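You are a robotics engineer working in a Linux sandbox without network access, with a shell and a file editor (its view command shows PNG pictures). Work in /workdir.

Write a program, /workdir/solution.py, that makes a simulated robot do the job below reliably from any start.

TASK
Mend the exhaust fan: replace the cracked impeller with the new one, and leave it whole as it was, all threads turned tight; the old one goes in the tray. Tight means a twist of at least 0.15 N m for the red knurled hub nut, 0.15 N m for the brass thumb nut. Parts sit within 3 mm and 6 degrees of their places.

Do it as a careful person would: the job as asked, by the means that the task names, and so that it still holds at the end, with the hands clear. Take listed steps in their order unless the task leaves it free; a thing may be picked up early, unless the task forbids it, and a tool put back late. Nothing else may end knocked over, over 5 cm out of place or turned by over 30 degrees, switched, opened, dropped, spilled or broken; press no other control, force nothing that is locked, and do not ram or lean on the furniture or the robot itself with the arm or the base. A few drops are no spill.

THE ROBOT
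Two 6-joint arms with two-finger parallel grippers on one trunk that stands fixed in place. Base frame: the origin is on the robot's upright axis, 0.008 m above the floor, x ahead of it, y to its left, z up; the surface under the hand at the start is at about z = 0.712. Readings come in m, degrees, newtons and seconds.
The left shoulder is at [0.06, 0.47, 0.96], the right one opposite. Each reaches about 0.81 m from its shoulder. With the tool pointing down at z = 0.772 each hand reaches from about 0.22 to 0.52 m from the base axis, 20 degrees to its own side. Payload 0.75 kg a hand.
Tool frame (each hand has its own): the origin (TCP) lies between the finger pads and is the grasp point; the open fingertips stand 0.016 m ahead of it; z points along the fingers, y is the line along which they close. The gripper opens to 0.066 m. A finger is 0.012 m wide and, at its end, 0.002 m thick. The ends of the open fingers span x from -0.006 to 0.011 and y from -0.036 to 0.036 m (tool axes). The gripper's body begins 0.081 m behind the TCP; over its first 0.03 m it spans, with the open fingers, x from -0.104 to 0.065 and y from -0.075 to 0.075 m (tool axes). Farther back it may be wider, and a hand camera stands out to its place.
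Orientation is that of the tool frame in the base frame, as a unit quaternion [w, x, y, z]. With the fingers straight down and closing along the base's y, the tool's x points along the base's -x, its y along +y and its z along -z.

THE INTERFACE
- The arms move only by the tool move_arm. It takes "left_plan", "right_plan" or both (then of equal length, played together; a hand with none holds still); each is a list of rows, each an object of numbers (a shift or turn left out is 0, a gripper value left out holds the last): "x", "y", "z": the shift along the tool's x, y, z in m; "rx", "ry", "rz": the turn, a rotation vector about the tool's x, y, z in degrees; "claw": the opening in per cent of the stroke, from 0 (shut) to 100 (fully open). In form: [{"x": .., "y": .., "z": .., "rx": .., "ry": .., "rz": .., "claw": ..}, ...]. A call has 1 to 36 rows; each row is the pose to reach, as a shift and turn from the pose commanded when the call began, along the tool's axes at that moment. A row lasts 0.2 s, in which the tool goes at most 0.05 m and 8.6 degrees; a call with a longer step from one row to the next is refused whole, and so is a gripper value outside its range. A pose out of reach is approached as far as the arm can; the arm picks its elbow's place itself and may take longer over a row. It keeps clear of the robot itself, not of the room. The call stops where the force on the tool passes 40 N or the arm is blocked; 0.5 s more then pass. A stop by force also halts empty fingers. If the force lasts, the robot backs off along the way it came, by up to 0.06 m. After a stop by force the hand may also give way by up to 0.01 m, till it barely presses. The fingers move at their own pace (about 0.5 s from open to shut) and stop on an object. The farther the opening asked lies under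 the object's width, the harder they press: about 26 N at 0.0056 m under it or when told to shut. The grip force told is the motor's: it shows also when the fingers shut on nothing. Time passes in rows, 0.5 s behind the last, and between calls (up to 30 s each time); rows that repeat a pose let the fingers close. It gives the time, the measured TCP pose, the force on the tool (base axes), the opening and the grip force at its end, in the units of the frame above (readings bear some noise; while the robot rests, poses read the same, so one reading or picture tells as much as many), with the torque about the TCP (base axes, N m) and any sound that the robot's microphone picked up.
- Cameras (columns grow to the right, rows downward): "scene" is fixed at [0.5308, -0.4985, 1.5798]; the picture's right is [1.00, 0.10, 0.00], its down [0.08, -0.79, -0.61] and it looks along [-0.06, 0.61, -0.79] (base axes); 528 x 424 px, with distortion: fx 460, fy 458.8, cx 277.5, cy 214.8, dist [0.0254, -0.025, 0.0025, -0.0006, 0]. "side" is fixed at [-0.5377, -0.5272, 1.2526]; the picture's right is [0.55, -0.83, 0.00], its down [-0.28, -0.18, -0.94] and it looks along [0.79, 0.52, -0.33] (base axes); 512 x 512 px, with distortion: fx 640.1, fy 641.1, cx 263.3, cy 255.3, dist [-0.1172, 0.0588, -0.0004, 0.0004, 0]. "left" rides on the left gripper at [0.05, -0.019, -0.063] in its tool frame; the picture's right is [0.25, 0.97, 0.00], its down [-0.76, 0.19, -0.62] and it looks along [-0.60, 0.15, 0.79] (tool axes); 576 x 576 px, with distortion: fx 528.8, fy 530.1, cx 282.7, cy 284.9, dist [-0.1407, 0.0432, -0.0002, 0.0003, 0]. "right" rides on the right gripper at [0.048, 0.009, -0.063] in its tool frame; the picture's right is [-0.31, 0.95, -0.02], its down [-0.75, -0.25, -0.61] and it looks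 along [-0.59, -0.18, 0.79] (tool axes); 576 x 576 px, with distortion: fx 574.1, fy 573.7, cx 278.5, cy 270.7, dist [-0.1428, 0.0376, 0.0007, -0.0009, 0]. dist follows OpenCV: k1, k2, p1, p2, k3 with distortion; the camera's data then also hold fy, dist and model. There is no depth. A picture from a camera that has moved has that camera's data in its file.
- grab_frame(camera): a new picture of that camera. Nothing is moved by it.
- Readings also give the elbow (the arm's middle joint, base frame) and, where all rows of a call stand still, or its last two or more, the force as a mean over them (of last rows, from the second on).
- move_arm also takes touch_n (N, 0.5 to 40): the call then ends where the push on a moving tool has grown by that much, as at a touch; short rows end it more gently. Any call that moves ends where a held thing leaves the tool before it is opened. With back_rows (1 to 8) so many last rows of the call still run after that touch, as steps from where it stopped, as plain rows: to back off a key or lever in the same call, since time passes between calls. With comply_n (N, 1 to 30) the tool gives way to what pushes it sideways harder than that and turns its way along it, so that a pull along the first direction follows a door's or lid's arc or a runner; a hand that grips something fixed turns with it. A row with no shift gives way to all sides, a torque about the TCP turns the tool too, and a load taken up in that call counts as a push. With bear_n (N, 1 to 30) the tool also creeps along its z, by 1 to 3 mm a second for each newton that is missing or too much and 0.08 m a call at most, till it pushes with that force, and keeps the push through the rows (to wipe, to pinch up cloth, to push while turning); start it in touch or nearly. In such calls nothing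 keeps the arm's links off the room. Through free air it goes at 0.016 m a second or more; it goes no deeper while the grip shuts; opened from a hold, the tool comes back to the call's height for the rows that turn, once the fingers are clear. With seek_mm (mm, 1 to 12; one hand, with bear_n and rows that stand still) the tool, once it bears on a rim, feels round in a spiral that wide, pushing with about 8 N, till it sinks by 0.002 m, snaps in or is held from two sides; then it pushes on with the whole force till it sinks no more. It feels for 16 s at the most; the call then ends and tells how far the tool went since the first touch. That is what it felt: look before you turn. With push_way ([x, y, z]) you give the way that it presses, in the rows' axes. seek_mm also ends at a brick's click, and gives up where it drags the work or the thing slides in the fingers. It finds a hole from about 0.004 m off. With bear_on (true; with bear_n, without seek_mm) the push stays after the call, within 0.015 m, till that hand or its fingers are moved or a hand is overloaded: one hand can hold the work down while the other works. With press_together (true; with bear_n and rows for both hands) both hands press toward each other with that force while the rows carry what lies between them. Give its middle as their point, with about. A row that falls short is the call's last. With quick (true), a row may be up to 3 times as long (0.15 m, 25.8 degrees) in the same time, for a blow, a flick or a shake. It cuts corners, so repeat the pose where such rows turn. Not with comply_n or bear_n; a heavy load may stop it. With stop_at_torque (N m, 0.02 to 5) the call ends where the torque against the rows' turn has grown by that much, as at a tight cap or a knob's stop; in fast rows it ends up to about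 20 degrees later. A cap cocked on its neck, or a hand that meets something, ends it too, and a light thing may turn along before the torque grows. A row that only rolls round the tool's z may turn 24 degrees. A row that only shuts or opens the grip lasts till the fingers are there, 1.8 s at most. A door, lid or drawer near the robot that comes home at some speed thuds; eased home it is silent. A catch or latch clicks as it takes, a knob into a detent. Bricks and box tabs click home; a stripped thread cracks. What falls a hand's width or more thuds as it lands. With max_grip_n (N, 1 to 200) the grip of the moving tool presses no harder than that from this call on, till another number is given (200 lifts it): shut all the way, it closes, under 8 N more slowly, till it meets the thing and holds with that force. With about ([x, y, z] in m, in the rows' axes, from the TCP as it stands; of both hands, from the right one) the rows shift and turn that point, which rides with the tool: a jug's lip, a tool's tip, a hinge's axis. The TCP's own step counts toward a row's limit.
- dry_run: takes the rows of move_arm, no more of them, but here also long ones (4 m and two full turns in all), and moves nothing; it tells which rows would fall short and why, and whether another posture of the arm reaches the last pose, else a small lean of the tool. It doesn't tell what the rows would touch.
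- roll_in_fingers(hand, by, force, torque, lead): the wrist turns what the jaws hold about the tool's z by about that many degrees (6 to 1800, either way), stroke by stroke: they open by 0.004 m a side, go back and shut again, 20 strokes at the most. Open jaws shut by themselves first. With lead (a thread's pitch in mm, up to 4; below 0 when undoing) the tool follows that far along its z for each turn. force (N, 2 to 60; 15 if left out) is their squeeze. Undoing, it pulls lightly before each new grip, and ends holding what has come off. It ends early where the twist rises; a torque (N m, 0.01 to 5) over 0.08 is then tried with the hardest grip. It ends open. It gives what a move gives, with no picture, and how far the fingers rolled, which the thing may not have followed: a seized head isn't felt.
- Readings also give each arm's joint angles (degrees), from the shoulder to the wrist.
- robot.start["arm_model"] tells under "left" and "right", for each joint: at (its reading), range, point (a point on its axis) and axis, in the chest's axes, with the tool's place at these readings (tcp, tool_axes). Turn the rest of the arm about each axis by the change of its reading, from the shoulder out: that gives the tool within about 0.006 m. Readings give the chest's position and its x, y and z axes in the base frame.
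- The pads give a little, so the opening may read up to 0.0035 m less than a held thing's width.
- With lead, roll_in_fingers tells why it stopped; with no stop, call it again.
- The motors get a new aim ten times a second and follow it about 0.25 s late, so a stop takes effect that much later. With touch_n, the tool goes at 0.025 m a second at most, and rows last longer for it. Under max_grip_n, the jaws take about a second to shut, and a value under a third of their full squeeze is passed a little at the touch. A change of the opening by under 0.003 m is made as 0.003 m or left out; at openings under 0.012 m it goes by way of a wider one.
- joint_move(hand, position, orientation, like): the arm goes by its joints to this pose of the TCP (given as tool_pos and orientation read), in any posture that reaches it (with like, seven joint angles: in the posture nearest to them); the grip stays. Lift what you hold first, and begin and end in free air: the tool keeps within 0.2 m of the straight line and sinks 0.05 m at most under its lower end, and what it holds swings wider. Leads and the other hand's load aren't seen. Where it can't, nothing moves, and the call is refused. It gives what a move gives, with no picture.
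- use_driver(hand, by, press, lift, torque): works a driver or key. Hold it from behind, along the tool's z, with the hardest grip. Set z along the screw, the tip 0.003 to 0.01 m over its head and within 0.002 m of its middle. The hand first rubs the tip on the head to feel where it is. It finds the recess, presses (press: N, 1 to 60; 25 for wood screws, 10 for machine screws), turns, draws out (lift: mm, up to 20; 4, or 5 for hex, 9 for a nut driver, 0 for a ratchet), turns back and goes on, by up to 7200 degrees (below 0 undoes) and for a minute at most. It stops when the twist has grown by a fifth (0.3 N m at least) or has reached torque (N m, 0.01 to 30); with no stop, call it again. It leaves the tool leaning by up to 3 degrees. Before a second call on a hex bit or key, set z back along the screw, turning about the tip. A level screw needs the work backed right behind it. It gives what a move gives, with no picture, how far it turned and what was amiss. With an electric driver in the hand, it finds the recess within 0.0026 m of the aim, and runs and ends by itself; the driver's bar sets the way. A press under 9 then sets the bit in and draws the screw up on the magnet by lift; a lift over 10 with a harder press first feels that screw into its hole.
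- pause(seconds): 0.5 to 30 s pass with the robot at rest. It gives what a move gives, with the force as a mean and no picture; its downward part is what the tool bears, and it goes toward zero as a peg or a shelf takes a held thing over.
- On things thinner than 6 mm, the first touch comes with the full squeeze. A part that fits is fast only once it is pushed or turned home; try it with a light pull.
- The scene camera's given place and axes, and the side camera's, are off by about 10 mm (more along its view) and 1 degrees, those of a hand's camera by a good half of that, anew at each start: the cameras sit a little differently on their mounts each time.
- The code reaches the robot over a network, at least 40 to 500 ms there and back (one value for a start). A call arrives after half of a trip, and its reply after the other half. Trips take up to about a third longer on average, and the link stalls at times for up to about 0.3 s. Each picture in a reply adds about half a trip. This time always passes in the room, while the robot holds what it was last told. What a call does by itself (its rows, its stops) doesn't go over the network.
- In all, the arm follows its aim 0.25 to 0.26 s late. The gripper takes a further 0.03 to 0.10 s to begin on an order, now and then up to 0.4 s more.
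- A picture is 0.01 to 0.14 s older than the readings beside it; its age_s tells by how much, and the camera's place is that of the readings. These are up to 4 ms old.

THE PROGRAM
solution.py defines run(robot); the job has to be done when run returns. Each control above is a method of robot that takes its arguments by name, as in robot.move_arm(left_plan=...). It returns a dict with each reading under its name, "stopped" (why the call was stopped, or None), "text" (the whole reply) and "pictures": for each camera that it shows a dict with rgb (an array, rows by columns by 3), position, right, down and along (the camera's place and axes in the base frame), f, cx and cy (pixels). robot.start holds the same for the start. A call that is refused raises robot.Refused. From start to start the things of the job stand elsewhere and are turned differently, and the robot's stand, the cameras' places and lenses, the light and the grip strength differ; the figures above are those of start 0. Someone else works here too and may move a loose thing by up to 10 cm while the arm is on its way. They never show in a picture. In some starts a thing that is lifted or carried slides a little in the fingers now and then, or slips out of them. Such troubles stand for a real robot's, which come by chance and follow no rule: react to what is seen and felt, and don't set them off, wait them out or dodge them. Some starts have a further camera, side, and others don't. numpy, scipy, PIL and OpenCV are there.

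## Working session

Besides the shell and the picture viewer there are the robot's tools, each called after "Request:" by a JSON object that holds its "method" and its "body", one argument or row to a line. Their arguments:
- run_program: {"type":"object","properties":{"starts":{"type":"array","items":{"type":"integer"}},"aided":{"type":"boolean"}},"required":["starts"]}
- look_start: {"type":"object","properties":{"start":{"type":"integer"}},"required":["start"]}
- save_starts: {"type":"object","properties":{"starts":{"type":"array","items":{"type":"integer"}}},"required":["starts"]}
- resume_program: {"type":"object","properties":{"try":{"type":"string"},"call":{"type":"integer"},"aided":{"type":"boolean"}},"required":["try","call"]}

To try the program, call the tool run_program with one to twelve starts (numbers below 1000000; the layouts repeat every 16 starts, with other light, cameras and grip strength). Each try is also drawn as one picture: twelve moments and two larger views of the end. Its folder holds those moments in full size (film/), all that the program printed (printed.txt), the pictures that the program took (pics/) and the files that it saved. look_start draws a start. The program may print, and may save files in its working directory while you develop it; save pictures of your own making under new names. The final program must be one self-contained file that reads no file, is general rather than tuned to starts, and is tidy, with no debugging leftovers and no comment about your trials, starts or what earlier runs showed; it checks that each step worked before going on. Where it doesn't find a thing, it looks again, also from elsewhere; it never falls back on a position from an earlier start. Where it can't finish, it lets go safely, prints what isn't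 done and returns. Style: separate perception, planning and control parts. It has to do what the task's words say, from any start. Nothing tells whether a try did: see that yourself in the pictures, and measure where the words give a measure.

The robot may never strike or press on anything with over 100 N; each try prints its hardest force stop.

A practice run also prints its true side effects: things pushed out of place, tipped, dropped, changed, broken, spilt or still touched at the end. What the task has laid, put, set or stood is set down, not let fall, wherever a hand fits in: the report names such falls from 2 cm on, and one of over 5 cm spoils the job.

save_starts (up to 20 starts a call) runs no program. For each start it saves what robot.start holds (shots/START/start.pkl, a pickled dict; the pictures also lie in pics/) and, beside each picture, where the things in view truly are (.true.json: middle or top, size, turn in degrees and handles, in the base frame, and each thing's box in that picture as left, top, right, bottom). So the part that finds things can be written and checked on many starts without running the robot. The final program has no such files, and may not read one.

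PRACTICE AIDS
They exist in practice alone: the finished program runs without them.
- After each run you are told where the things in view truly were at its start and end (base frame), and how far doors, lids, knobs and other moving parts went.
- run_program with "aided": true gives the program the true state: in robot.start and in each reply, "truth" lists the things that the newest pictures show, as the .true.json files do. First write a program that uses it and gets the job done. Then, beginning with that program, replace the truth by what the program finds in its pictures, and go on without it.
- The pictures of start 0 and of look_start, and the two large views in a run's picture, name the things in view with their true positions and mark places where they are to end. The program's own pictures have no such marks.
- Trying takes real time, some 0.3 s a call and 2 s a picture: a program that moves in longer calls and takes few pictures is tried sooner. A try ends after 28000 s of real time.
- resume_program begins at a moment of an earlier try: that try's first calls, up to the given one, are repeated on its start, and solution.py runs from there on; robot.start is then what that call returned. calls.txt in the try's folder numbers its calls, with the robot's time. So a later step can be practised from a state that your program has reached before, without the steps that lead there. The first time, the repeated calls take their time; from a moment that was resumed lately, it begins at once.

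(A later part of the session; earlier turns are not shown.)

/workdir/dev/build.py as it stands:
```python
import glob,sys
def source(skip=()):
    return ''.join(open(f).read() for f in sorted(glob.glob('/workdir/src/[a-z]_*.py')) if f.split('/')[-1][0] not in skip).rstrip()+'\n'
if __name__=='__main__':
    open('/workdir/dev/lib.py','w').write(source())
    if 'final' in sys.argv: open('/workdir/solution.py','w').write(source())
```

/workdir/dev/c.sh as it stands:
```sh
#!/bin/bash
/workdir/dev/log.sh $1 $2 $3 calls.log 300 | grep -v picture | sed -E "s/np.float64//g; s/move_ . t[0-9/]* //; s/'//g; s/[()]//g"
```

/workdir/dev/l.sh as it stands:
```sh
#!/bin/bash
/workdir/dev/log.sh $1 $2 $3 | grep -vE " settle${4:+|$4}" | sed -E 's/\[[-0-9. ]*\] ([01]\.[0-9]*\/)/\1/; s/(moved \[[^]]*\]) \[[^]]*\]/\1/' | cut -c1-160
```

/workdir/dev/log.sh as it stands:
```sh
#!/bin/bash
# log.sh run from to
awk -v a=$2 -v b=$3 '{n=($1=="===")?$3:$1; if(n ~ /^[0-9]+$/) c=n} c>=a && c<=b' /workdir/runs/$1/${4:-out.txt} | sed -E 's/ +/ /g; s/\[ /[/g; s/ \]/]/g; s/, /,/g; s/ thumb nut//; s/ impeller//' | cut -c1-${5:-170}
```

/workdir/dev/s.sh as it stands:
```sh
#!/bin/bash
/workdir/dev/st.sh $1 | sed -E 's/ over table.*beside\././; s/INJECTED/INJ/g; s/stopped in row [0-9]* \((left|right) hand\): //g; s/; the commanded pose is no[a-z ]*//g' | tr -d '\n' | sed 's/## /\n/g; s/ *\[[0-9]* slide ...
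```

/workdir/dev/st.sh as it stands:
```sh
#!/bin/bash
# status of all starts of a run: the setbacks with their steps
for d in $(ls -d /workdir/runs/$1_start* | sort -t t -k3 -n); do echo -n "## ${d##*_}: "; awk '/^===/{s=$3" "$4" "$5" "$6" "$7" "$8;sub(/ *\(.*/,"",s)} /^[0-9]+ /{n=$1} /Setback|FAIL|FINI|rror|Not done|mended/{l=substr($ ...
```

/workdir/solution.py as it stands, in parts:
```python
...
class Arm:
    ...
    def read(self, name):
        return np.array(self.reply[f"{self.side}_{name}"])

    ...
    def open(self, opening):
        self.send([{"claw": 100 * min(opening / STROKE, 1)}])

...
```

Request:
{"method": "run_program", "body": {
  "starts": [215,221,218,222,208,206,211,209,224,225,226,227],
  "aided": true
}}

```text
start 215: the program ran to its end; ended at 1474 s after 843 calls; force stops 0; side effects: none; picture: runs/049_start215/film.png
truly, at the start (base frame, m): new impeller middle [0.298, -0.027, 0.724], turned 65.0 degrees; brass collar middle [0.36, 0.172, 0.773], turned -83.0 degrees; wire guard middle [0.36, 0.172, 0.792], turned -38.0 degrees; red knurled hub nut middle [0.36, 0.172, 0.787], turned -83.0 degrees; brass thumb nut middle [0.285, 0.23, 0.779], turned -83.0 degrees; brass thumb nut middle [0.434, 0.114, 0.779], turned -83.0 degrees; cracked impeller middle [0.36, 0.169, 0.754], turned -83.0 degrees; fan scrap top [0.234, -0.183, 0.715], turned -117.0 degrees; green exhaust fan middle [0.36, 0.172, 0.749], turned -83.0 degrees; tray middle [0.234, -0.183, 0.721], turned -117.0 degrees; wide yellow tape roll middle [0.494, -0.097, 0.739], turned -97.0 degrees; see-through carrier bag middle [0.459, -0.215, 0.769]; batten holder middle [0.442, -0.159, 0.731], turned -97.0 degrees; batten holder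 middle [0.432, -0.228, 0.731], turned -97.0 degrees; ceiling rose middle [0.522, -0.213, 0.765], turned -97.0 degrees; ceiling rose middle [0.548, -0.147, 0.727], turned -97.0 degrees
truly, at the end (base frame, m): new impeller middle [0.356, 0.176, 0.754], turned 132.0 degrees; brass collar middle [0.358, 0.174, 0.773], turned -69.0 degrees; wire guard middle [0.357, 0.175, 0.792], turned -38.0 degrees; red knurled hub nut middle [0.357, 0.174, 0.787], turned 14.0 degrees; brass thumb nut middle [0.284, 0.233, 0.779], turned -70.0 degrees; brass thumb nut middle [0.431, 0.116, 0.779], turned 117.0 degrees; cracked impeller middle [0.231, -0.181, 0.729], turned 175.0 degrees; lead's lamp holder middle [0.421, -0.425, 0.727], turned 112.0 degrees; lamp holder push bar middle [0.422, -0.428, 0.727], slid to -0.003 (shut -0.003, open 0.003); holder box middle [0.456, -0.543, 0.742], turned -97.0 degrees; screw box middle [0.431, -0.299, 0.727], turned -92.0 degrees; green lead middle [0.594, -0.415, 0.766]; drill bit box middle [0.561, -0.4, 0.734], turned -97.0 degrees; see-through carrier bag middle [0.459, -0.215, 0.769]; batten holder middle [0.432, -0.228, 0.731], turned -97.0 degrees; fan plate box middle [0.463, -0.666, 0.767], turned -47.0 degrees
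truly, parts that move: lamp holder push bar slides from -3 (shut) to 3 (open) mm: -3 at the start, -3 to -3 on the way, -3 at the end

start 221: the program ran to its end; ended at 1478 s after 846 calls; force stops 0; side effects: none; picture: runs/049_start221/film.png
truly, at the start (base frame, m): new impeller middle [0.414, 0.111, 0.731], turned -83.0 degrees; brass collar middle [0.457, 0.3, 0.78], turned -73.0 degrees; wire guard middle [0.457, 0.3, 0.798], turned -28.0 degrees; red knurled hub nut middle [0.457, 0.3, 0.794], turned -73.0 degrees; brass thumb nut middle [0.373, 0.344, 0.786], turned -73.0 degrees; brass thumb nut middle [0.54, 0.255, 0.786], turned -73.0 degrees; cracked impeller middle [0.458, 0.297, 0.761], turned -73.0 degrees; fan scrap top [0.441, -0.054, 0.721], turned -85.0 degrees; tray middle [0.441, -0.054, 0.727], turned -85.0 degrees; green exhaust fan middle [0.457, 0.3, 0.755], turned -73.0 degrees; batten holder middle [0.616, -0.011, 0.737], turned -84.0 degrees; see-through carrier bag middle [0.644, -0.062, 0.775]; batten holder middle [0.621, -0.08, 0.737], turned -84.0 degrees; exhaust fan leaflet middle [0.712, 0.463, 0.849], turned -85.0 degrees; wide yellow tape roll middle [0.652, 0.061, 0.747], turned -84.0 degrees
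truly, at the end (base frame, m): new impeller middle [0.44, 0.305, 0.761], turned -73.0 degrees; brass collar middle [0.439, 0.307, 0.78], turned -76.0 degrees; wire guard middle [0.439, 0.307, 0.798], turned -27.0 degrees; red knurled hub nut middle [0.439, 0.307, 0.794], turned 30.0 degrees; brass thumb nut middle [0.354, 0.35, 0.786], turned -161.0 degrees; brass thumb nut middle [0.523, 0.264, 0.786], turned -113.0 degrees; cracked impeller middle [0.439, -0.061, 0.735], turned -117.0 degrees; fan scrap top [0.441, -0.054, 0.721], turned -85.0 degrees; green exhaust fan middle [0.439, 0.307, 0.755], turned -72.0 degrees; exhaust fan leaflet middle [0.712, 0.463, 0.849], turned -85.0 degrees
truly, parts that move: lamp holder push bar slides from -3 (shut) to 3 (open) mm: -3 at the start, -3 to -3 on the way, -3 at the end

start 218: the program ran to its end; ended at 1534 s after 810 calls; force stops 0; side effects: none; picture: runs/049_start218/film.png
truly, at the start (base frame, m): new impeller middle [0.277, -0.03, 0.745], turned -116.0 degrees; wire guard middle [0.389, 0.168, 0.815], turned -53.0 degrees; red knurled hub nut middle [0.389, 0.168, 0.81], turned -98.0 degrees; brass thumb nut middle [0.329, 0.246, 0.802], turned -98.0 degrees; brass thumb nut middle [0.449, 0.089, 0.802], turned -98.0 degrees; cracked impeller middle [0.389, 0.165, 0.776], turned -98.0 degrees; fan scrap top [0.264, -0.193, 0.734], turned -97.0 degrees; see-through carrier bag middle [0.469, -0.227, 0.788]; tray middle [0.264, -0.193, 0.739], turned -97.0 degrees; batten holder middle [0.456, -0.17, 0.75], turned -101.0 degrees; wide yellow tape roll middle [0.512, -0.113, 0.76], turned -102.0 degrees; batten holder middle [0.44, -0.238, 0.75], turned -101.0 degrees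; ceiling rose middle [0.532, -0.23, 0.786], turned -101.0 degrees; screw box middle [0.434, -0.309, 0.747], turned -96.0 degrees; ceiling rose middle [0.562, -0.166, 0.746], turned -101.0 degrees; junction box middle [0.538, -0.235, 0.75], turned -121.0 degrees
truly, at the end (base frame, m): new impeller middle [0.384, 0.17, 0.776], turned -99.0 degrees; brass collar middle [0.384, 0.173, 0.796], turned -101.0 degrees; wire guard middle [0.384, 0.172, 0.815], turned -52.0 degrees; red knurled hub nut middle [0.384, 0.173, 0.81], turned 112.0 degrees; brass thumb nut middle [0.324, 0.251, 0.802], turned 156.0 degrees; brass thumb nut middle [0.445, 0.095, 0.802], turned -37.0 degrees; cracked impeller middle [0.261, -0.197, 0.748], turned -104.0 degrees; fan scrap top [0.264, -0.193, 0.734], turned -97.0 degrees; lead's lamp holder middle [0.466, -0.412, 0.747], turned 93.0 degrees; lamp holder push bar middle [0.466, -0.415, 0.746], slid to -0.003 (shut -0.003, open 0.003); holder box middle [0.441, -0.554, 0.761], turned -101.0 degrees; screw box middle [0.434, -0.309, 0.747], turned -96.0 degrees; green lead middle [0.585, -0.43, 0.784]; drill bit box middle [0.556, -0.419, 0.754], turned -101.0 degrees; see-through carrier bag middle [0.469, -0.227, 0.788]; batten holder middle [0.44, -0.238, 0.75], turned -101.0 degrees
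truly, parts that move: lamp holder push bar slides from -3 (shut) to 3 (open) mm: -3 at the start, -3 to -3 on the way, -3 at the end

start 222: the program ran to its end; ended at 1729 s after 803 calls; force stops 0; side effects: none; picture: runs/049_start222/film.png
truly, at the start (base frame, m): new impeller middle [0.457, -0.009, 0.734], turned -110.0 degrees; brass collar middle [0.5, 0.154, 0.783], turned -119.0 degrees; wire guard middle [0.5, 0.154, 0.801], turned -74.0 degrees; red knurled hub nut middle [0.5, 0.154, 0.797], turned -119.0 degrees; brass thumb nut middle [0.474, 0.244, 0.789], turned -119.0 degrees; brass thumb nut middle [0.527, 0.063, 0.789], turned -119.0 degrees; cracked impeller middle [0.499, 0.151, 0.764], turned -119.0 degrees; fan scrap top [0.336, -0.172, 0.723], turned -104.0 degrees; tray middle [0.336, -0.172, 0.729], turned -104.0 degrees; green exhaust fan middle [0.5, 0.154, 0.758], turned -119.0 degrees; batten holder middle [0.552, -0.201, 0.742], turned -102.0 degrees; wide yellow tape roll middle [0.609, -0.145, 0.749], turned -103.0 degrees; see-through carrier bag middle [0.564, -0.258, 0.778]; batten holder middle [0.535, -0.268, 0.742], turned -102.0 degrees; ceiling rose middle [0.627, -0.263, 0.772], turned -102.0 degrees; screw box middle [0.528, -0.339, 0.737], turned -97.0 degrees
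truly, at the end (base frame, m): new impeller middle [0.497, 0.153, 0.764], turned -120.0 degrees; brass collar middle [0.498, 0.156, 0.783], turned -104.0 degrees; wire guard middle [0.498, 0.155, 0.801], turned -74.0 degrees; red knurled hub nut middle [0.498, 0.156, 0.797], turned 42.0 degrees; brass thumb nut middle [0.471, 0.247, 0.789], turned -35.0 degrees; brass thumb nut middle [0.525, 0.065, 0.789], turned 106.0 degrees; cracked impeller middle [0.341, -0.18, 0.738], turned -111.0 degrees; fan scrap top [0.336, -0.171, 0.723], turned -104.0 degrees; lead's lamp holder middle [0.476, -0.477, 0.737], turned 108.0 degrees; lamp holder push bar middle [0.477, -0.48, 0.736], slid to -0.003 (shut -0.003, open 0.003); screw box middle [0.528, -0.339, 0.737], turned -97.0 degrees; holder box middle [0.529, -0.584, 0.754], turned -102.0 degrees; batten holder middle [0.535, -0.268, 0.742], turned -102.0 degrees; tray middle [0.336, -0.171, 0.729], turned -104.0 degrees; see-through carrier bag middle [0.564, -0.258, 0.778]; ceiling rose middle [0.627, -0.263, 0.772], turned -102.0 degrees
truly, parts that move: lamp holder push bar slides from -3 (shut) to 3 (open) mm: -3 at the start, -3 to -3 on the way, -3 at the end

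start 208: the program ran to its end; ended at 1407 s after 814 calls; force stops 0; side effects: none; picture: runs/049_start208/film.png
truly, at the start (base frame, m): new impeller middle [0.441, 0.078, 0.727], turned 40.0 degrees; brass collar middle [0.526, 0.205, 0.778], turned -118.0 degrees; wire guard middle [0.526, 0.205, 0.798], turned -73.0 degrees; red knurled hub nut middle [0.526, 0.205, 0.793], turned -118.0 degrees; brass thumb nut middle [0.496, 0.299, 0.785], turned -118.0 degrees; brass thumb nut middle [0.556, 0.11, 0.785], turned -118.0 degrees; cracked impeller middle [0.525, 0.202, 0.759], turned -118.0 degrees; fan scrap top [0.387, -0.118, 0.716], turned -81.0 degrees; tray middle [0.387, -0.118, 0.722], turned -81.0 degrees; green exhaust fan middle [0.526, 0.205, 0.753], turned -118.0 degrees; see-through carrier bag middle [0.59, -0.179, 0.77]; batten holder middle [0.579, -0.121, 0.733], turned -103.0 degrees; batten holder middle [0.562, -0.188, 0.733], turned -103.0 degrees
truly, at the end (base frame, m): new impeller middle [0.526, 0.208, 0.759], turned 25.0 degrees; wire guard middle [0.523, 0.207, 0.798], turned -72.0 degrees; red knurled hub nut middle [0.523, 0.207, 0.793], turned -152.0 degrees; brass thumb nut middle [0.492, 0.301, 0.785], turned -13.0 degrees; brass thumb nut middle [0.553, 0.113, 0.785], turned -137.0 degrees; cracked impeller middle [0.386, -0.124, 0.731], turned -104.0 degrees; fan scrap top [0.387, -0.118, 0.716], turned -81.0 degrees; lead's lamp holder middle [0.511, -0.362, 0.729], turned 114.0 degrees; lamp holder push bar middle [0.511, -0.365, 0.729], slid to -0.003 (shut -0.003, open 0.003); holder box middle [0.555, -0.504, 0.746], turned -103.0 degrees; fan plate box middle [0.551, -0.628,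 0.769], turned -52.0 degrees; screw box middle [0.555, -0.259, 0.731], turned -97.0 degrees; green exhaust fan middle [0.523, 0.207, 0.753], turned -117.0 degrees; white cable coil middle [0.548, -0.631, 0.734], turned -102.0 degrees; white carrier bag middle [0.65, -0.59, 0.777]; tray middle [0.387, -0.118, 0.722], turned -81.0 degrees
truly, parts that move: lamp holder push bar slides from -3 (shut) to 3 (open) mm: -3 at the start, -3 to -3 on the way, -3 at the end

start 206: the program ran to its end; ended at 1469 s after 831 calls; force stops 0; side effects: none; picture: runs/049_start206/film.png
truly, at the start (base frame, m): new impeller middle [0.457, -0.009, 0.734], turned -110.0 degrees; brass collar middle [0.5, 0.154, 0.783], turned -119.0 degrees; wire guard middle [0.5, 0.154, 0.801], turned -74.0 degrees; red knurled hub nut middle [0.5, 0.154, 0.797], turned -119.0 degrees; brass thumb nut middle [0.474, 0.244, 0.789], turned -119.0 degrees; brass thumb nut middle [0.527, 0.063, 0.789], turned -119.0 degrees; cracked impeller middle [0.499, 0.151, 0.764], turned -119.0 degrees; fan scrap top [0.336, -0.172, 0.723], turned -104.0 degrees; tray middle [0.336, -0.172, 0.729], turned -104.0 degrees; green exhaust fan middle [0.5, 0.154, 0.758], turned -119.0 degrees; batten holder middle [0.552, -0.201, 0.742], turned -102.0 degrees; wide yellow tape roll middle [0.609, -0.145, 0.749], turned -103.0 degrees; see-through carrier bag middle [0.564, -0.258, 0.778]; batten holder middle [0.535, -0.268, 0.742], turned -102.0 degrees; ceiling rose middle [0.627, -0.263, 0.772], turned -102.0 degrees; screw box middle [0.528, -0.339, 0.737], turned -97.0 degrees
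truly, at the end (base frame, m): new impeller middle [0.498, 0.155, 0.764], turned -120.0 degrees; brass collar middle [0.5, 0.157, 0.783], turned -114.0 degrees; wire guard middle [0.501, 0.158, 0.801], turned -73.0 degrees; red knurled hub nut middle [0.5, 0.158, 0.797], turned 59.0 degrees; brass thumb nut middle [0.471, 0.248, 0.789], turned -1.0 degrees; brass thumb nut middle [0.528, 0.067, 0.789], turned 168.0 degrees; cracked impeller middle [0.335, -0.183, 0.738], turned -110.0 degrees; fan scrap top [0.336, -0.172, 0.723], turned -104.0 degrees; lead's lamp holder middle [0.476, -0.477, 0.737], turned 108.0 degrees; lamp holder push bar middle [0.477, -0.48, 0.736], slid to -0.003 (shut -0.003, open 0.003); screw box middle [0.528, -0.339, 0.737], turned -97.0 degrees; holder box middle [0.529, -0.584, 0.754], turned -102.0 degrees; batten holder middle [0.535, -0.268, 0.742], turned -102.0 degrees; tray middle [0.336, -0.172, 0.729], turned -104.0 degrees; see-through carrier bag middle [0.564, -0.258, 0.778]; ceiling rose middle [0.627, -0.263, 0.772], turned -102.0 degrees
truly, parts that move: lamp holder push bar slides from -3 (shut) to 3 (open) mm: -3 at the start, -3 to -3 on the way, -3 at the end

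start 211: the program ran to its end; ended at 1451 s after 814 calls; force stops 0; side effects: none; picture: runs/049_start211/film.png
truly, at the start (base frame, m): new impeller middle [0.344, 0.008, 0.732], turned -30.0 degrees; brass collar middle [0.454, 0.201, 0.782], turned -100.0 degrees; wire guard middle [0.454, 0.201, 0.801], turned -55.0 degrees; red knurled hub nut middle [0.454, 0.201, 0.796], turned -100.0 degrees; brass thumb nut middle [0.398, 0.28, 0.788], turned -100.0 degrees; brass thumb nut middle [0.51, 0.122, 0.788], turned -100.0 degrees; cracked impeller middle [0.454, 0.198, 0.763], turned -100.0 degrees; fan scrap top [0.34, -0.151, 0.721], turned -89.0 degrees; tray middle [0.34, -0.151, 0.727], turned -89.0 degrees; green exhaust fan middle [0.454, 0.201, 0.757], turned -100.0 degrees; batten holder middle [0.533, -0.163, 0.738], turned -101.0 degrees; see-through carrier bag middle [0.545, -0.22, 0.775]; wide yellow tape roll middle [0.589, -0.104, 0.746], turned -101.0 degrees; batten holder middle [0.518, -0.23, 0.738], turned -101.0 degrees; ceiling rose middle [0.609, -0.223, 0.772], turned -101.0 degrees; screw box middle [0.513, -0.302, 0.734], turned -95.0 degrees
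truly, at the end (base frame, m): new impeller middle [0.443, 0.208, 0.763], turned -23.0 degrees; brass collar middle [0.441, 0.209, 0.782], turned -101.0 degrees; wire guard middle [0.442, 0.209, 0.801], turned -52.0 degrees; red knurled hub nut middle [0.441, 0.209, 0.796], turned -22.0 degrees; brass thumb nut middle [0.381, 0.285, 0.788], turned 159.0 degrees; brass thumb nut middle [0.5, 0.133, 0.788], turned -50.0 degrees; cracked impeller middle [0.338, -0.151, 0.736], turned -111.0 degrees; fan scrap top [0.34, -0.151, 0.721], turned -89.0 degrees; lead's lamp holder middle [0.486, -0.443, 0.734], turned 125.0 degrees; lamp holder push bar middle [0.487, -0.446, 0.734], slid to -0.003 (shut -0.003, open 0.003); holder box middle [0.522, -0.545, 0.751], turned -99.0 degrees; screw box middle [0.513, -0.302, 0.734], turned -95.0 degrees; green exhaust fan middle [0.441, 0.209, 0.757], turned -97.0 degrees; batten holder middle [0.518, -0.23, 0.738], turned -101.0 degrees; fan plate box middle [0.519, -0.67, 0.774], turned -52.0 degrees; see-through carrier bag middle [0.545, -0.22, 0.775]
truly, parts that move: lamp holder push bar slides from -3 (shut) to 3 (open) mm: -3 at the start, -3 to -3 on the way, -3 at the end

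start 209: the program ran to its end; ended at 1605 s after 818 calls; force stops 0; side effects: none; picture: runs/049_start209/film.png
truly, at the start (base frame, m): new impeller middle [0.438, 0.075, 0.736], turned 19.0 degrees; brass collar middle [0.44, 0.273, 0.787], turned -83.0 degrees; wire guard middle [0.44, 0.273, 0.807], turned -38.0 degrees; red knurled hub nut middle [0.44, 0.273, 0.802], turned -83.0 degrees; brass thumb nut middle [0.362, 0.334, 0.794], turned -83.0 degrees; brass thumb nut middle [0.517, 0.212, 0.794], turned -83.0 degrees; cracked impeller middle [0.44, 0.27, 0.768], turned -83.0 degrees; fan scrap top [0.447, -0.086, 0.726], turned -102.0 degrees; green exhaust fan middle [0.44, 0.273, 0.762], turned -83.0 degrees; tray middle [0.447, -0.086, 0.732], turned -102.0 degrees
truly, at the end (base frame, m): new impeller middle [0.437, 0.277, 0.768], turned 61.0 degrees; brass collar middle [0.436, 0.275, 0.787], turned -126.0 degrees; wire guard middle [0.437, 0.275, 0.807], turned -38.0 degrees; red knurled hub nut middle [0.436, 0.275, 0.802], turned 56.0 degrees; brass thumb nut middle [0.358, 0.336, 0.794], turned 23.0 degrees; brass thumb nut middle [0.514, 0.214, 0.794], turned 154.0 degrees; cracked impeller middle [0.448, -0.087, 0.74], turned -109.0 degrees; fan scrap top [0.447, -0.086, 0.726], turned -102.0 degrees; green exhaust fan middle [0.436, 0.275, 0.762], turned -83.0 degrees; lead's lamp holder middle [0.641, -0.298, 0.739], turned 121.0 degrees; lamp holder push bar middle [0.642, -0.301, 0.738], slid to -0.003 (shut -0.003, open 0.003)
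truly, parts that move: lamp holder push bar slides from -3 (shut) to 3 (open) mm: -3 at the start, -3 to -3 on the way, -3 at the end

start 224: the program ran to its end; ended at 1349 s after 781 calls; force stops 0; side effects: none; picture: runs/049_start224/film.png
truly, at the start (base frame, m): new impeller middle [0.441, 0.078, 0.727], turned 40.0 degrees; brass collar middle [0.526, 0.205, 0.778], turned -118.0 degrees; wire guard middle [0.526, 0.205, 0.798], turned -73.0 degrees; red knurled hub nut middle [0.526, 0.205, 0.793], turned -118.0 degrees; brass thumb nut middle [0.497, 0.299, 0.785], turned -118.0 degrees; brass thumb nut middle [0.556, 0.11, 0.785], turned -118.0 degrees; cracked impeller middle [0.525, 0.202, 0.759], turned -118.0 degrees; fan scrap top [0.387, -0.118, 0.716], turned -81.0 degrees; green exhaust fan middle [0.526, 0.205, 0.753], turned -118.0 degrees; tray middle [0.387, -0.118, 0.722], turned -81.0 degrees; see-through carrier bag middle [0.59, -0.179, 0.77]; batten holder middle [0.579, -0.122, 0.733], turned -103.0 degrees; batten holder middle [0.562, -0.188, 0.733], turned -103.0 degrees; wide yellow tape roll middle [0.636, -0.066, 0.742], turned -103.0 degrees; screw box middle [0.555, -0.259, 0.731], turned -97.0 degrees; ceiling rose middle [0.654, -0.183, 0.766], turned -102.0 degrees
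truly, at the end (base frame, m): new impeller middle [0.526, 0.208, 0.759], turned 26.0 degrees; brass collar middle [0.523, 0.206, 0.778], turned -119.0 degrees; wire guard middle [0.523, 0.206, 0.798], turned -72.0 degrees; red knurled hub nut middle [0.523, 0.206, 0.793], turned -117.0 degrees; brass thumb nut middle [0.493, 0.3, 0.785], turned 77.0 degrees; brass thumb nut middle [0.553, 0.112, 0.785], turned -138.0 degrees; cracked impeller middle [0.388, -0.122, 0.731], turned -113.0 degrees; fan scrap top [0.387, -0.118, 0.716], turned -81.0 degrees; lead's lamp holder middle [0.511, -0.362, 0.729], turned 114.0 degrees; lamp holder push bar middle [0.511, -0.365, 0.729], slid to -0.003 (shut -0.003, open 0.003); holder box middle [0.555, -0.504, 0.746], turned -103.0 degrees; fan plate box middle [0.551, -0.628, 0.769], turned -52.0 degrees; screw box middle [0.555, -0.259, 0.731], turned -97.0 degrees; green exhaust fan middle [0.523, 0.206, 0.753], turned -117.0 degrees; white cable coil middle [0.548, -0.631, 0.734], turned -103.0 degrees; white carrier bag middle [0.65, -0.59, 0.777]
truly, parts that move: lamp holder push bar slides from -3 (shut) to 3 (open) mm: -3 at the start, -3 to -3 on the way, -3 at the end

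start 225: the program ran to its end; ended at 1516 s after 835 calls; force stops 1, the hardest at 40 N; side effects: none; picture: runs/049_start225/film.png
truly, at the start (base frame, m): new impeller middle [0.438, 0.075, 0.736], turned 19.0 degrees; brass collar middle [0.44, 0.273, 0.787], turned -83.0 degrees; wire guard middle [0.44, 0.273, 0.807], turned -38.0 degrees; red knurled hub nut middle [0.44, 0.273, 0.802], turned -83.0 degrees; brass thumb nut middle [0.362, 0.334, 0.794], turned -83.0 degrees; brass thumb nut middle [0.517, 0.212, 0.794], turned -83.0 degrees; cracked impeller middle [0.44, 0.27, 0.768], turned -83.0 degrees; fan scrap top [0.447, -0.086, 0.726], turned -102.0 degrees; tray middle [0.447, -0.086, 0.732], turned -102.0 degrees; batten holder middle [0.61, -0.028, 0.744], turned -84.0 degrees; see-through carrier bag middle [0.638, -0.079, 0.78]; green exhaust fan middle [0.44, 0.273, 0.762], turned -83.0 degrees; batten holder middle [0.615, -0.097, 0.744], turned -84.0 degrees; wide yellow tape roll middle [0.646, 0.044, 0.752], turned -84.0 degrees; screw box middle [0.63, -0.167, 0.739], turned -79.0 degrees; ceiling rose middle [0.7, -0.064, 0.777], turned -84.0 degrees
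truly, at the end (base frame, m): new impeller middle [0.437, 0.278, 0.768], turned 60.0 degrees; brass collar middle [0.435, 0.275, 0.787], turned -96.0 degrees; wire guard middle [0.436, 0.275, 0.807], turned -38.0 degrees; red knurled hub nut middle [0.435, 0.276, 0.802], turned 71.0 degrees; brass thumb nut middle [0.357, 0.336, 0.794], turned 70.0 degrees; brass thumb nut middle [0.513, 0.215, 0.794], turned -70.0 degrees; cracked impeller middle [0.441, -0.087, 0.74], turned -112.0 degrees; fan scrap top [0.447, -0.086, 0.726], turned -102.0 degrees; green exhaust fan middle [0.435, 0.276, 0.762], turned -83.0 degrees; lead's lamp holder middle [0.641, -0.298, 0.739], turned 121.0 degrees; lamp holder push bar middle [0.642, -0.301, 0.738], slid to -0.003 (shut -0.003, open 0.003)
truly, parts that move: lamp holder push bar slides from -3 (shut) to 3 (open) mm: -3 at the start, -3 to -3 on the way, -3 at the end

start 226: the program ran to its end; ended at 1640 s after 897 calls; force stops 0; side effects: none; picture: runs/049_start226/film.png
truly, at the start (base frame, m): new impeller middle [0.456, 0.018, 0.74], turned 78.0 degrees; wire guard middle [0.518, 0.178, 0.808], turned -61.0 degrees; red knurled hub nut middle [0.518, 0.178, 0.803], turned -106.0 degrees; brass thumb nut middle [0.471, 0.261, 0.795], turned -106.0 degrees; brass thumb nut middle [0.564, 0.096, 0.795], turned -106.0 degrees; cracked impeller middle [0.517, 0.175, 0.77], turned -106.0 degrees; fan scrap top [0.426, -0.207, 0.73], turned -99.0 degrees; green exhaust fan middle [0.518, 0.178, 0.765], turned -106.0 degrees; tray middle [0.426, -0.207, 0.736], turned -99.0 degrees
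truly, at the end (base frame, m): new impeller middle [0.514, 0.184, 0.77], turned 110.0 degrees; wire guard middle [0.516, 0.181, 0.808], turned -60.0 degrees; red knurled hub nut middle [0.515, 0.181, 0.803], turned -85.0 degrees; brass thumb nut middle [0.468, 0.263, 0.795], turned 46.0 degrees; brass thumb nut middle [0.563, 0.099, 0.795], turned -94.0 degrees; cracked impeller middle [0.423, -0.209, 0.744], turned -119.0 degrees; fan scrap top [0.426, -0.207, 0.73], turned -99.0 degrees; tray middle [0.426, -0.207, 0.736], turned -99.0 degrees; lead's lamp holder middle [0.61, -0.453, 0.743], turned 119.0 degrees; lamp holder push bar middle [0.611, -0.456, 0.742], slid to -0.003 (shut -0.003, open 0.003); screw box middle [0.607, -0.313, 0.744], turned -90.0 degrees; green exhaust fan middle [0.515, 0.181, 0.765], turned -105.0 degrees; holder box middle [0.637, -0.556, 0.758], turned -95.0 degrees; batten holder middle [0.605, -0.242, 0.746], turned -95.0 degrees; see-through carrier bag middle [0.632, -0.229, 0.785]
truly, parts that move: lamp holder push bar slides from -3 (shut) to 3 (open) mm: -3 at the start, -3 to -3 on the way, -3 at the end

start 227: the program ran to its end; ended at 1711 s after 830 calls; force stops 0; side effects: none; picture: runs/049_start227/film.png
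truly, at the start (base frame, m): new impeller middle [0.344, 0.008, 0.732], turned -30.0 degrees; brass collar middle [0.454, 0.201, 0.782], turned -100.0 degrees; wire guard middle [0.454, 0.201, 0.801], turned -55.0 degrees; red knurled hub nut middle [0.454, 0.201, 0.796], turned -100.0 degrees; brass thumb nut middle [0.399, 0.28, 0.788], turned -100.0 degrees; brass thumb nut middle [0.51, 0.122, 0.788], turned -100.0 degrees; cracked impeller middle [0.454, 0.198, 0.763], turned -100.0 degrees; fan scrap top [0.34, -0.151, 0.721], turned -89.0 degrees; green exhaust fan middle [0.454, 0.201, 0.757], turned -100.0 degrees; tray middle [0.34, -0.151, 0.727], turned -89.0 degrees; batten holder middle [0.533, -0.163, 0.738], turned -101.0 degrees; wide yellow tape roll middle [0.589, -0.105, 0.746], turned -101.0 degrees; see-through carrier bag middle [0.545, -0.22, 0.775]; batten holder middle [0.518, -0.231, 0.738], turned -101.0 degrees; ceiling rose middle [0.609, -0.223, 0.772], turned -101.0 degrees; ceiling rose middle [0.639, -0.157, 0.734], turned -101.0 degrees
truly, at the end (base frame, m): new impeller middle [0.452, 0.204, 0.763], turned -22.0 degrees; brass collar middle [0.449, 0.206, 0.782], turned -103.0 degrees; wire guard middle [0.449, 0.205, 0.801], turned -54.0 degrees; red knurled hub nut middle [0.449, 0.205, 0.796], turned -43.0 degrees; brass thumb nut middle [0.392, 0.283, 0.788], turned 132.0 degrees; brass thumb nut middle [0.506, 0.127, 0.788], turned -63.0 degrees; cracked impeller middle [0.336, -0.15, 0.736], turned -112.0 degrees; fan scrap top [0.34, -0.151, 0.721], turned -89.0 degrees; lead's lamp holder middle [0.486, -0.443, 0.734], turned 125.0 degrees; lamp holder push bar middle [0.487, -0.446, 0.734], slid to -0.003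 (shut -0.003, open 0.003); holder box middle [0.521, -0.545, 0.751], turned -99.0 degrees; screw box middle [0.513, -0.302, 0.734], turned -95.0 degrees; green exhaust fan middle [0.449, 0.205, 0.757], turned -99.0 degrees; batten holder middle [0.518, -0.231, 0.738], turned -101.0 degrees; fan plate box middle [0.519, -0.67, 0.774], turned -52.0 degrees; see-through carrier bag middle [0.545, -0.22, 0.775]
truly, parts that move: lamp holder push bar slides from -3 (shut) to 3 (open) mm: -3 at the start, -3 to -3 on the way, -3 at the end
```

```bash
cd /workdir && cp /tmp/final_047.py solution.py; dev/s.sh 049 | cut -c1-400; grep -H "leant" runs/049_*/calls.log | sed -E 's/\{.*\}//' | cut -c1-230
```

```text
start206: OK
start208:   [685 fit the near thumb nut] @689 the near thumb nut is not where it was. OK
start209:   [416 fit the collar] @426 the held thing left the tool OK
start211: OK
start215: OK
start218: OK
start221:   [575 fit the far thumb nut] @601 the far thumb nut sits askew in the fingers. OK
start222: OK
start224: OK
start225:   [429 fit the hub nut] @444 the force on the tool passed its limit at 40 N (the read OK
start226:   [590 fit the guard] @593 the guard is not where it was. OK
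start227: OK
```

```bash
cd /workdir && dev/l.sh 049_start225 436 470 | head -40; dev/c.sh 049_start225 436 448 | cut -c1-420; dev/l.sh 049_start221 583 604
```

```text
436 see hub nut [-0.2 0. 0.3] 0.89/85 T[573,311,721] y130 t0
436 take l hub nut -78 0
439 thread_on l hub nut
442 held [-0.4 0.6 0.3] 0.91/41 w23.3 F[-0.4 0.5 0.2] T[438,275,823] y-31 t0
442 see fan [-0.3 0.6 -0.2] 0.87/218 T[437,275,722] y-83 t0
442 offset [1.2 31.1] travel 9.6
444 held [-0.1 0.1 -0.2] 0.91/42 w23.3 F[-1.1 0.8 -1.5] T[436,276,809] y-19 t0
444 see fan [0.1 -0.2 0.2] 0.81/167 T[437,275,722] y-83 t0
444 offset [1.1 16.3] travel 9.6
Setback: stopped in row 5 (left hand): the force on the tool passed its limit at 40 N (the readings are from after the stop); the commanded pose is now the meas
448 withdraw l
449 moved [0.4 -0.3 9.4] F [-2.1 1.4 -1.1]
450 set_down l [367.5 472.5 722.7]
454 held [0.2 0.2 0.] 0.93/41 w23.3 F[-1.5 0.6 -0.2] T[365,476,732] y-154 t1
454 lower l [367.1 472.5 741.8]
455 moved [1.5 -0. 3.5] F [-8.9 0.7 19.5]
455 let_go l
459 see hub nut [-0.3 -0.3 0.2] 0.89/92 T[367,476,721] y-154 t0
460 grip hub nut l [0. 0.]
460 pick_up l hub nut 0 0
460 approach l hub nut 0 0
462 see hub nut [-0.1 0.1 0.] 0.90/94 T[367,476,721] y-154 t0
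464 see hub nut [-0. 0. -0.1] 0.92/95 T[367,476,721] y-154 t0
466 see hub nut [0.1 0.1 0.3] 0.86/81 T[367,476,721] y-154 t0
466 take l hub nut 0 0
437 6 {} [573. 310.2 740.9] j7 -60.9 F [1.5,0.0,-0.8] Tz -0.03 w 40.5 0.1 
438 1 {claw: 0} {max_grip_n: 20} [573.1 309.7 740.8] j7 -60.9 F [1.28,-0.39,-0.44] Tz 0.0 w 23.3 18.5 
439 7 {z: -14.0} [572.5 309.8 753.5] j7 -60.9 F [1.4,0.1,-1.3] Tz 0.01 w 23.3 18.1 
440 23 {x: -4.3,y: -80.6,z: -90.9,rz: -116.1} [495.5 289.5 839.] j7 60.1 F [6.0,-2.2,-1.8] Tz 0.05 w 23.3 18.2 
441 19 {x: 54.0,y: 23.3,z: 5.2,rx: -1.1,rz: -83.5} [438.8 275.3 842.5] j7 148.7 F [-0.4,0.5,0.2] Tz 0.01 w 23.3 17.8 
443 7 {z: 11.9,rz: -12.0} [437.1 275.8 828.1] j7 161.6 F [-1.1,0.8,-1.5] Tz 0.02 w 23.3 18.1 
445 7 {x: 2.1,z: 3.6,rz: 12.0} [439.5 273.1 826.5] j7 149.4 F [-0.5,-0.8,-0.4] Tz 0.01 w 23.3 18.5 
446 6 {} [438.5 274.9 826.7] j7 149.5 F [-1.4,0.6,-0.7] Tz 0.03 w 23.3 18.2 
447 6 {} [439.6 274.3 826.6] j7 149.2 F [1.5,-1.0,-0.6] Tz 0.03 w 23.3 18.1 
448 5 {x: -4.2,y: 3.1,z: 15.9,rx: -1.1,ry: -1.7} [439. 274.6 821.1] j7 149.2 F [2.4,-1.1,0.1] Tz 0.03 w 23.3 18.4 [stops so far: 1,the hardest at 40 N,stopped in row 5 left hand: the force on the tool passed its limit at 40 N the readings are from after the stop; t
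585 thread_on l far
588 held [0.2 0.1 -0.2] 0.98/46 w22.1 F[1.4 0.3 -0.8] T[445,437,717] y165 t0
588 see fan [0. 0.5 -0.] 0.79/166 T[447,303,717] y-73 t0
588 offset [2.2 30.3] travel 11.1
590 held [-0.1 0. -0.] 1.00/47 w22.1 F[5. -2.2 -0.6] T[445,437,717] y165 t0
590 see fan [0.3 -0.3 0.3] 0.79/164 T[447,303,717] y-73 t0
590 offset [1.1 17.8] travel 11.1
593 press [-0.4 -1.3 2.]
594 moved [0.5 -0.1 5.2] F [-1.3 0.1 0.6]
595 held [0.1 0. -0.] 0.98/46 w22.1 F[-1.3 0.1 0.6] T[445,437,717] y165 t0
595 see fan [-0.4 -0.1 -0.] 0.80/132 T[447,303,717] y-73 t0
595 offset [0.9 12.1] travel 11.1
596 press [-2.7 1.7 7.2]
598 drew 5.3 False
599 press [0.1 -0.3 -2.6]
600 moved [-0.9 0.2 0.3] F [-1.1 0.3 -0.1]
601 held [-5.2 4.2 0.9] 0.96/44 w21.4 F[-1.1 0.3 -0.1] T[445,437,717] y165 t0
601 see fan [-5. 3.1 -0.2] 0.84/173 T[442,306,717] y-71 t0
601 offset [1.8 21.4] travel 11.1
Setback: the far sits askew in the fingers.
601 withdraw l
603 set_down l [367.5 490.5 719.9]
```

```bash
cd /workdir && python dev/build.py final && cp solution.py /tmp/final_050.py && rm -rf /tmp/src_050 && cp -r src /tmp/src_050 && python -m py_compile solution.py && awk 'length>100{print FILENAME": "FNR}' solution.py; python - <<'E'
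import ast,re
s=open('/workdir/solution.py').read();t=ast.parse(s)
names=[n.name for n in ast.walk(t) if isinstance(n,(ast.FunctionDef,ast.ClassDef))]+[x.id for n in t.body if isinstance(n,ast.Assign) for y in n.targets for x in ast.walk(y) if isinstance(x,ast.Name)]+[a.asname or a.name for n in t.body if isinstance(n,(ast.Import,ast.ImportFrom)) for a in n.names]
print('unused:',[n for n in set(names) if len(re.findall(r'\b'+n+r'\b',s))<2])
E
```

```text
unused: ['__add__']
```

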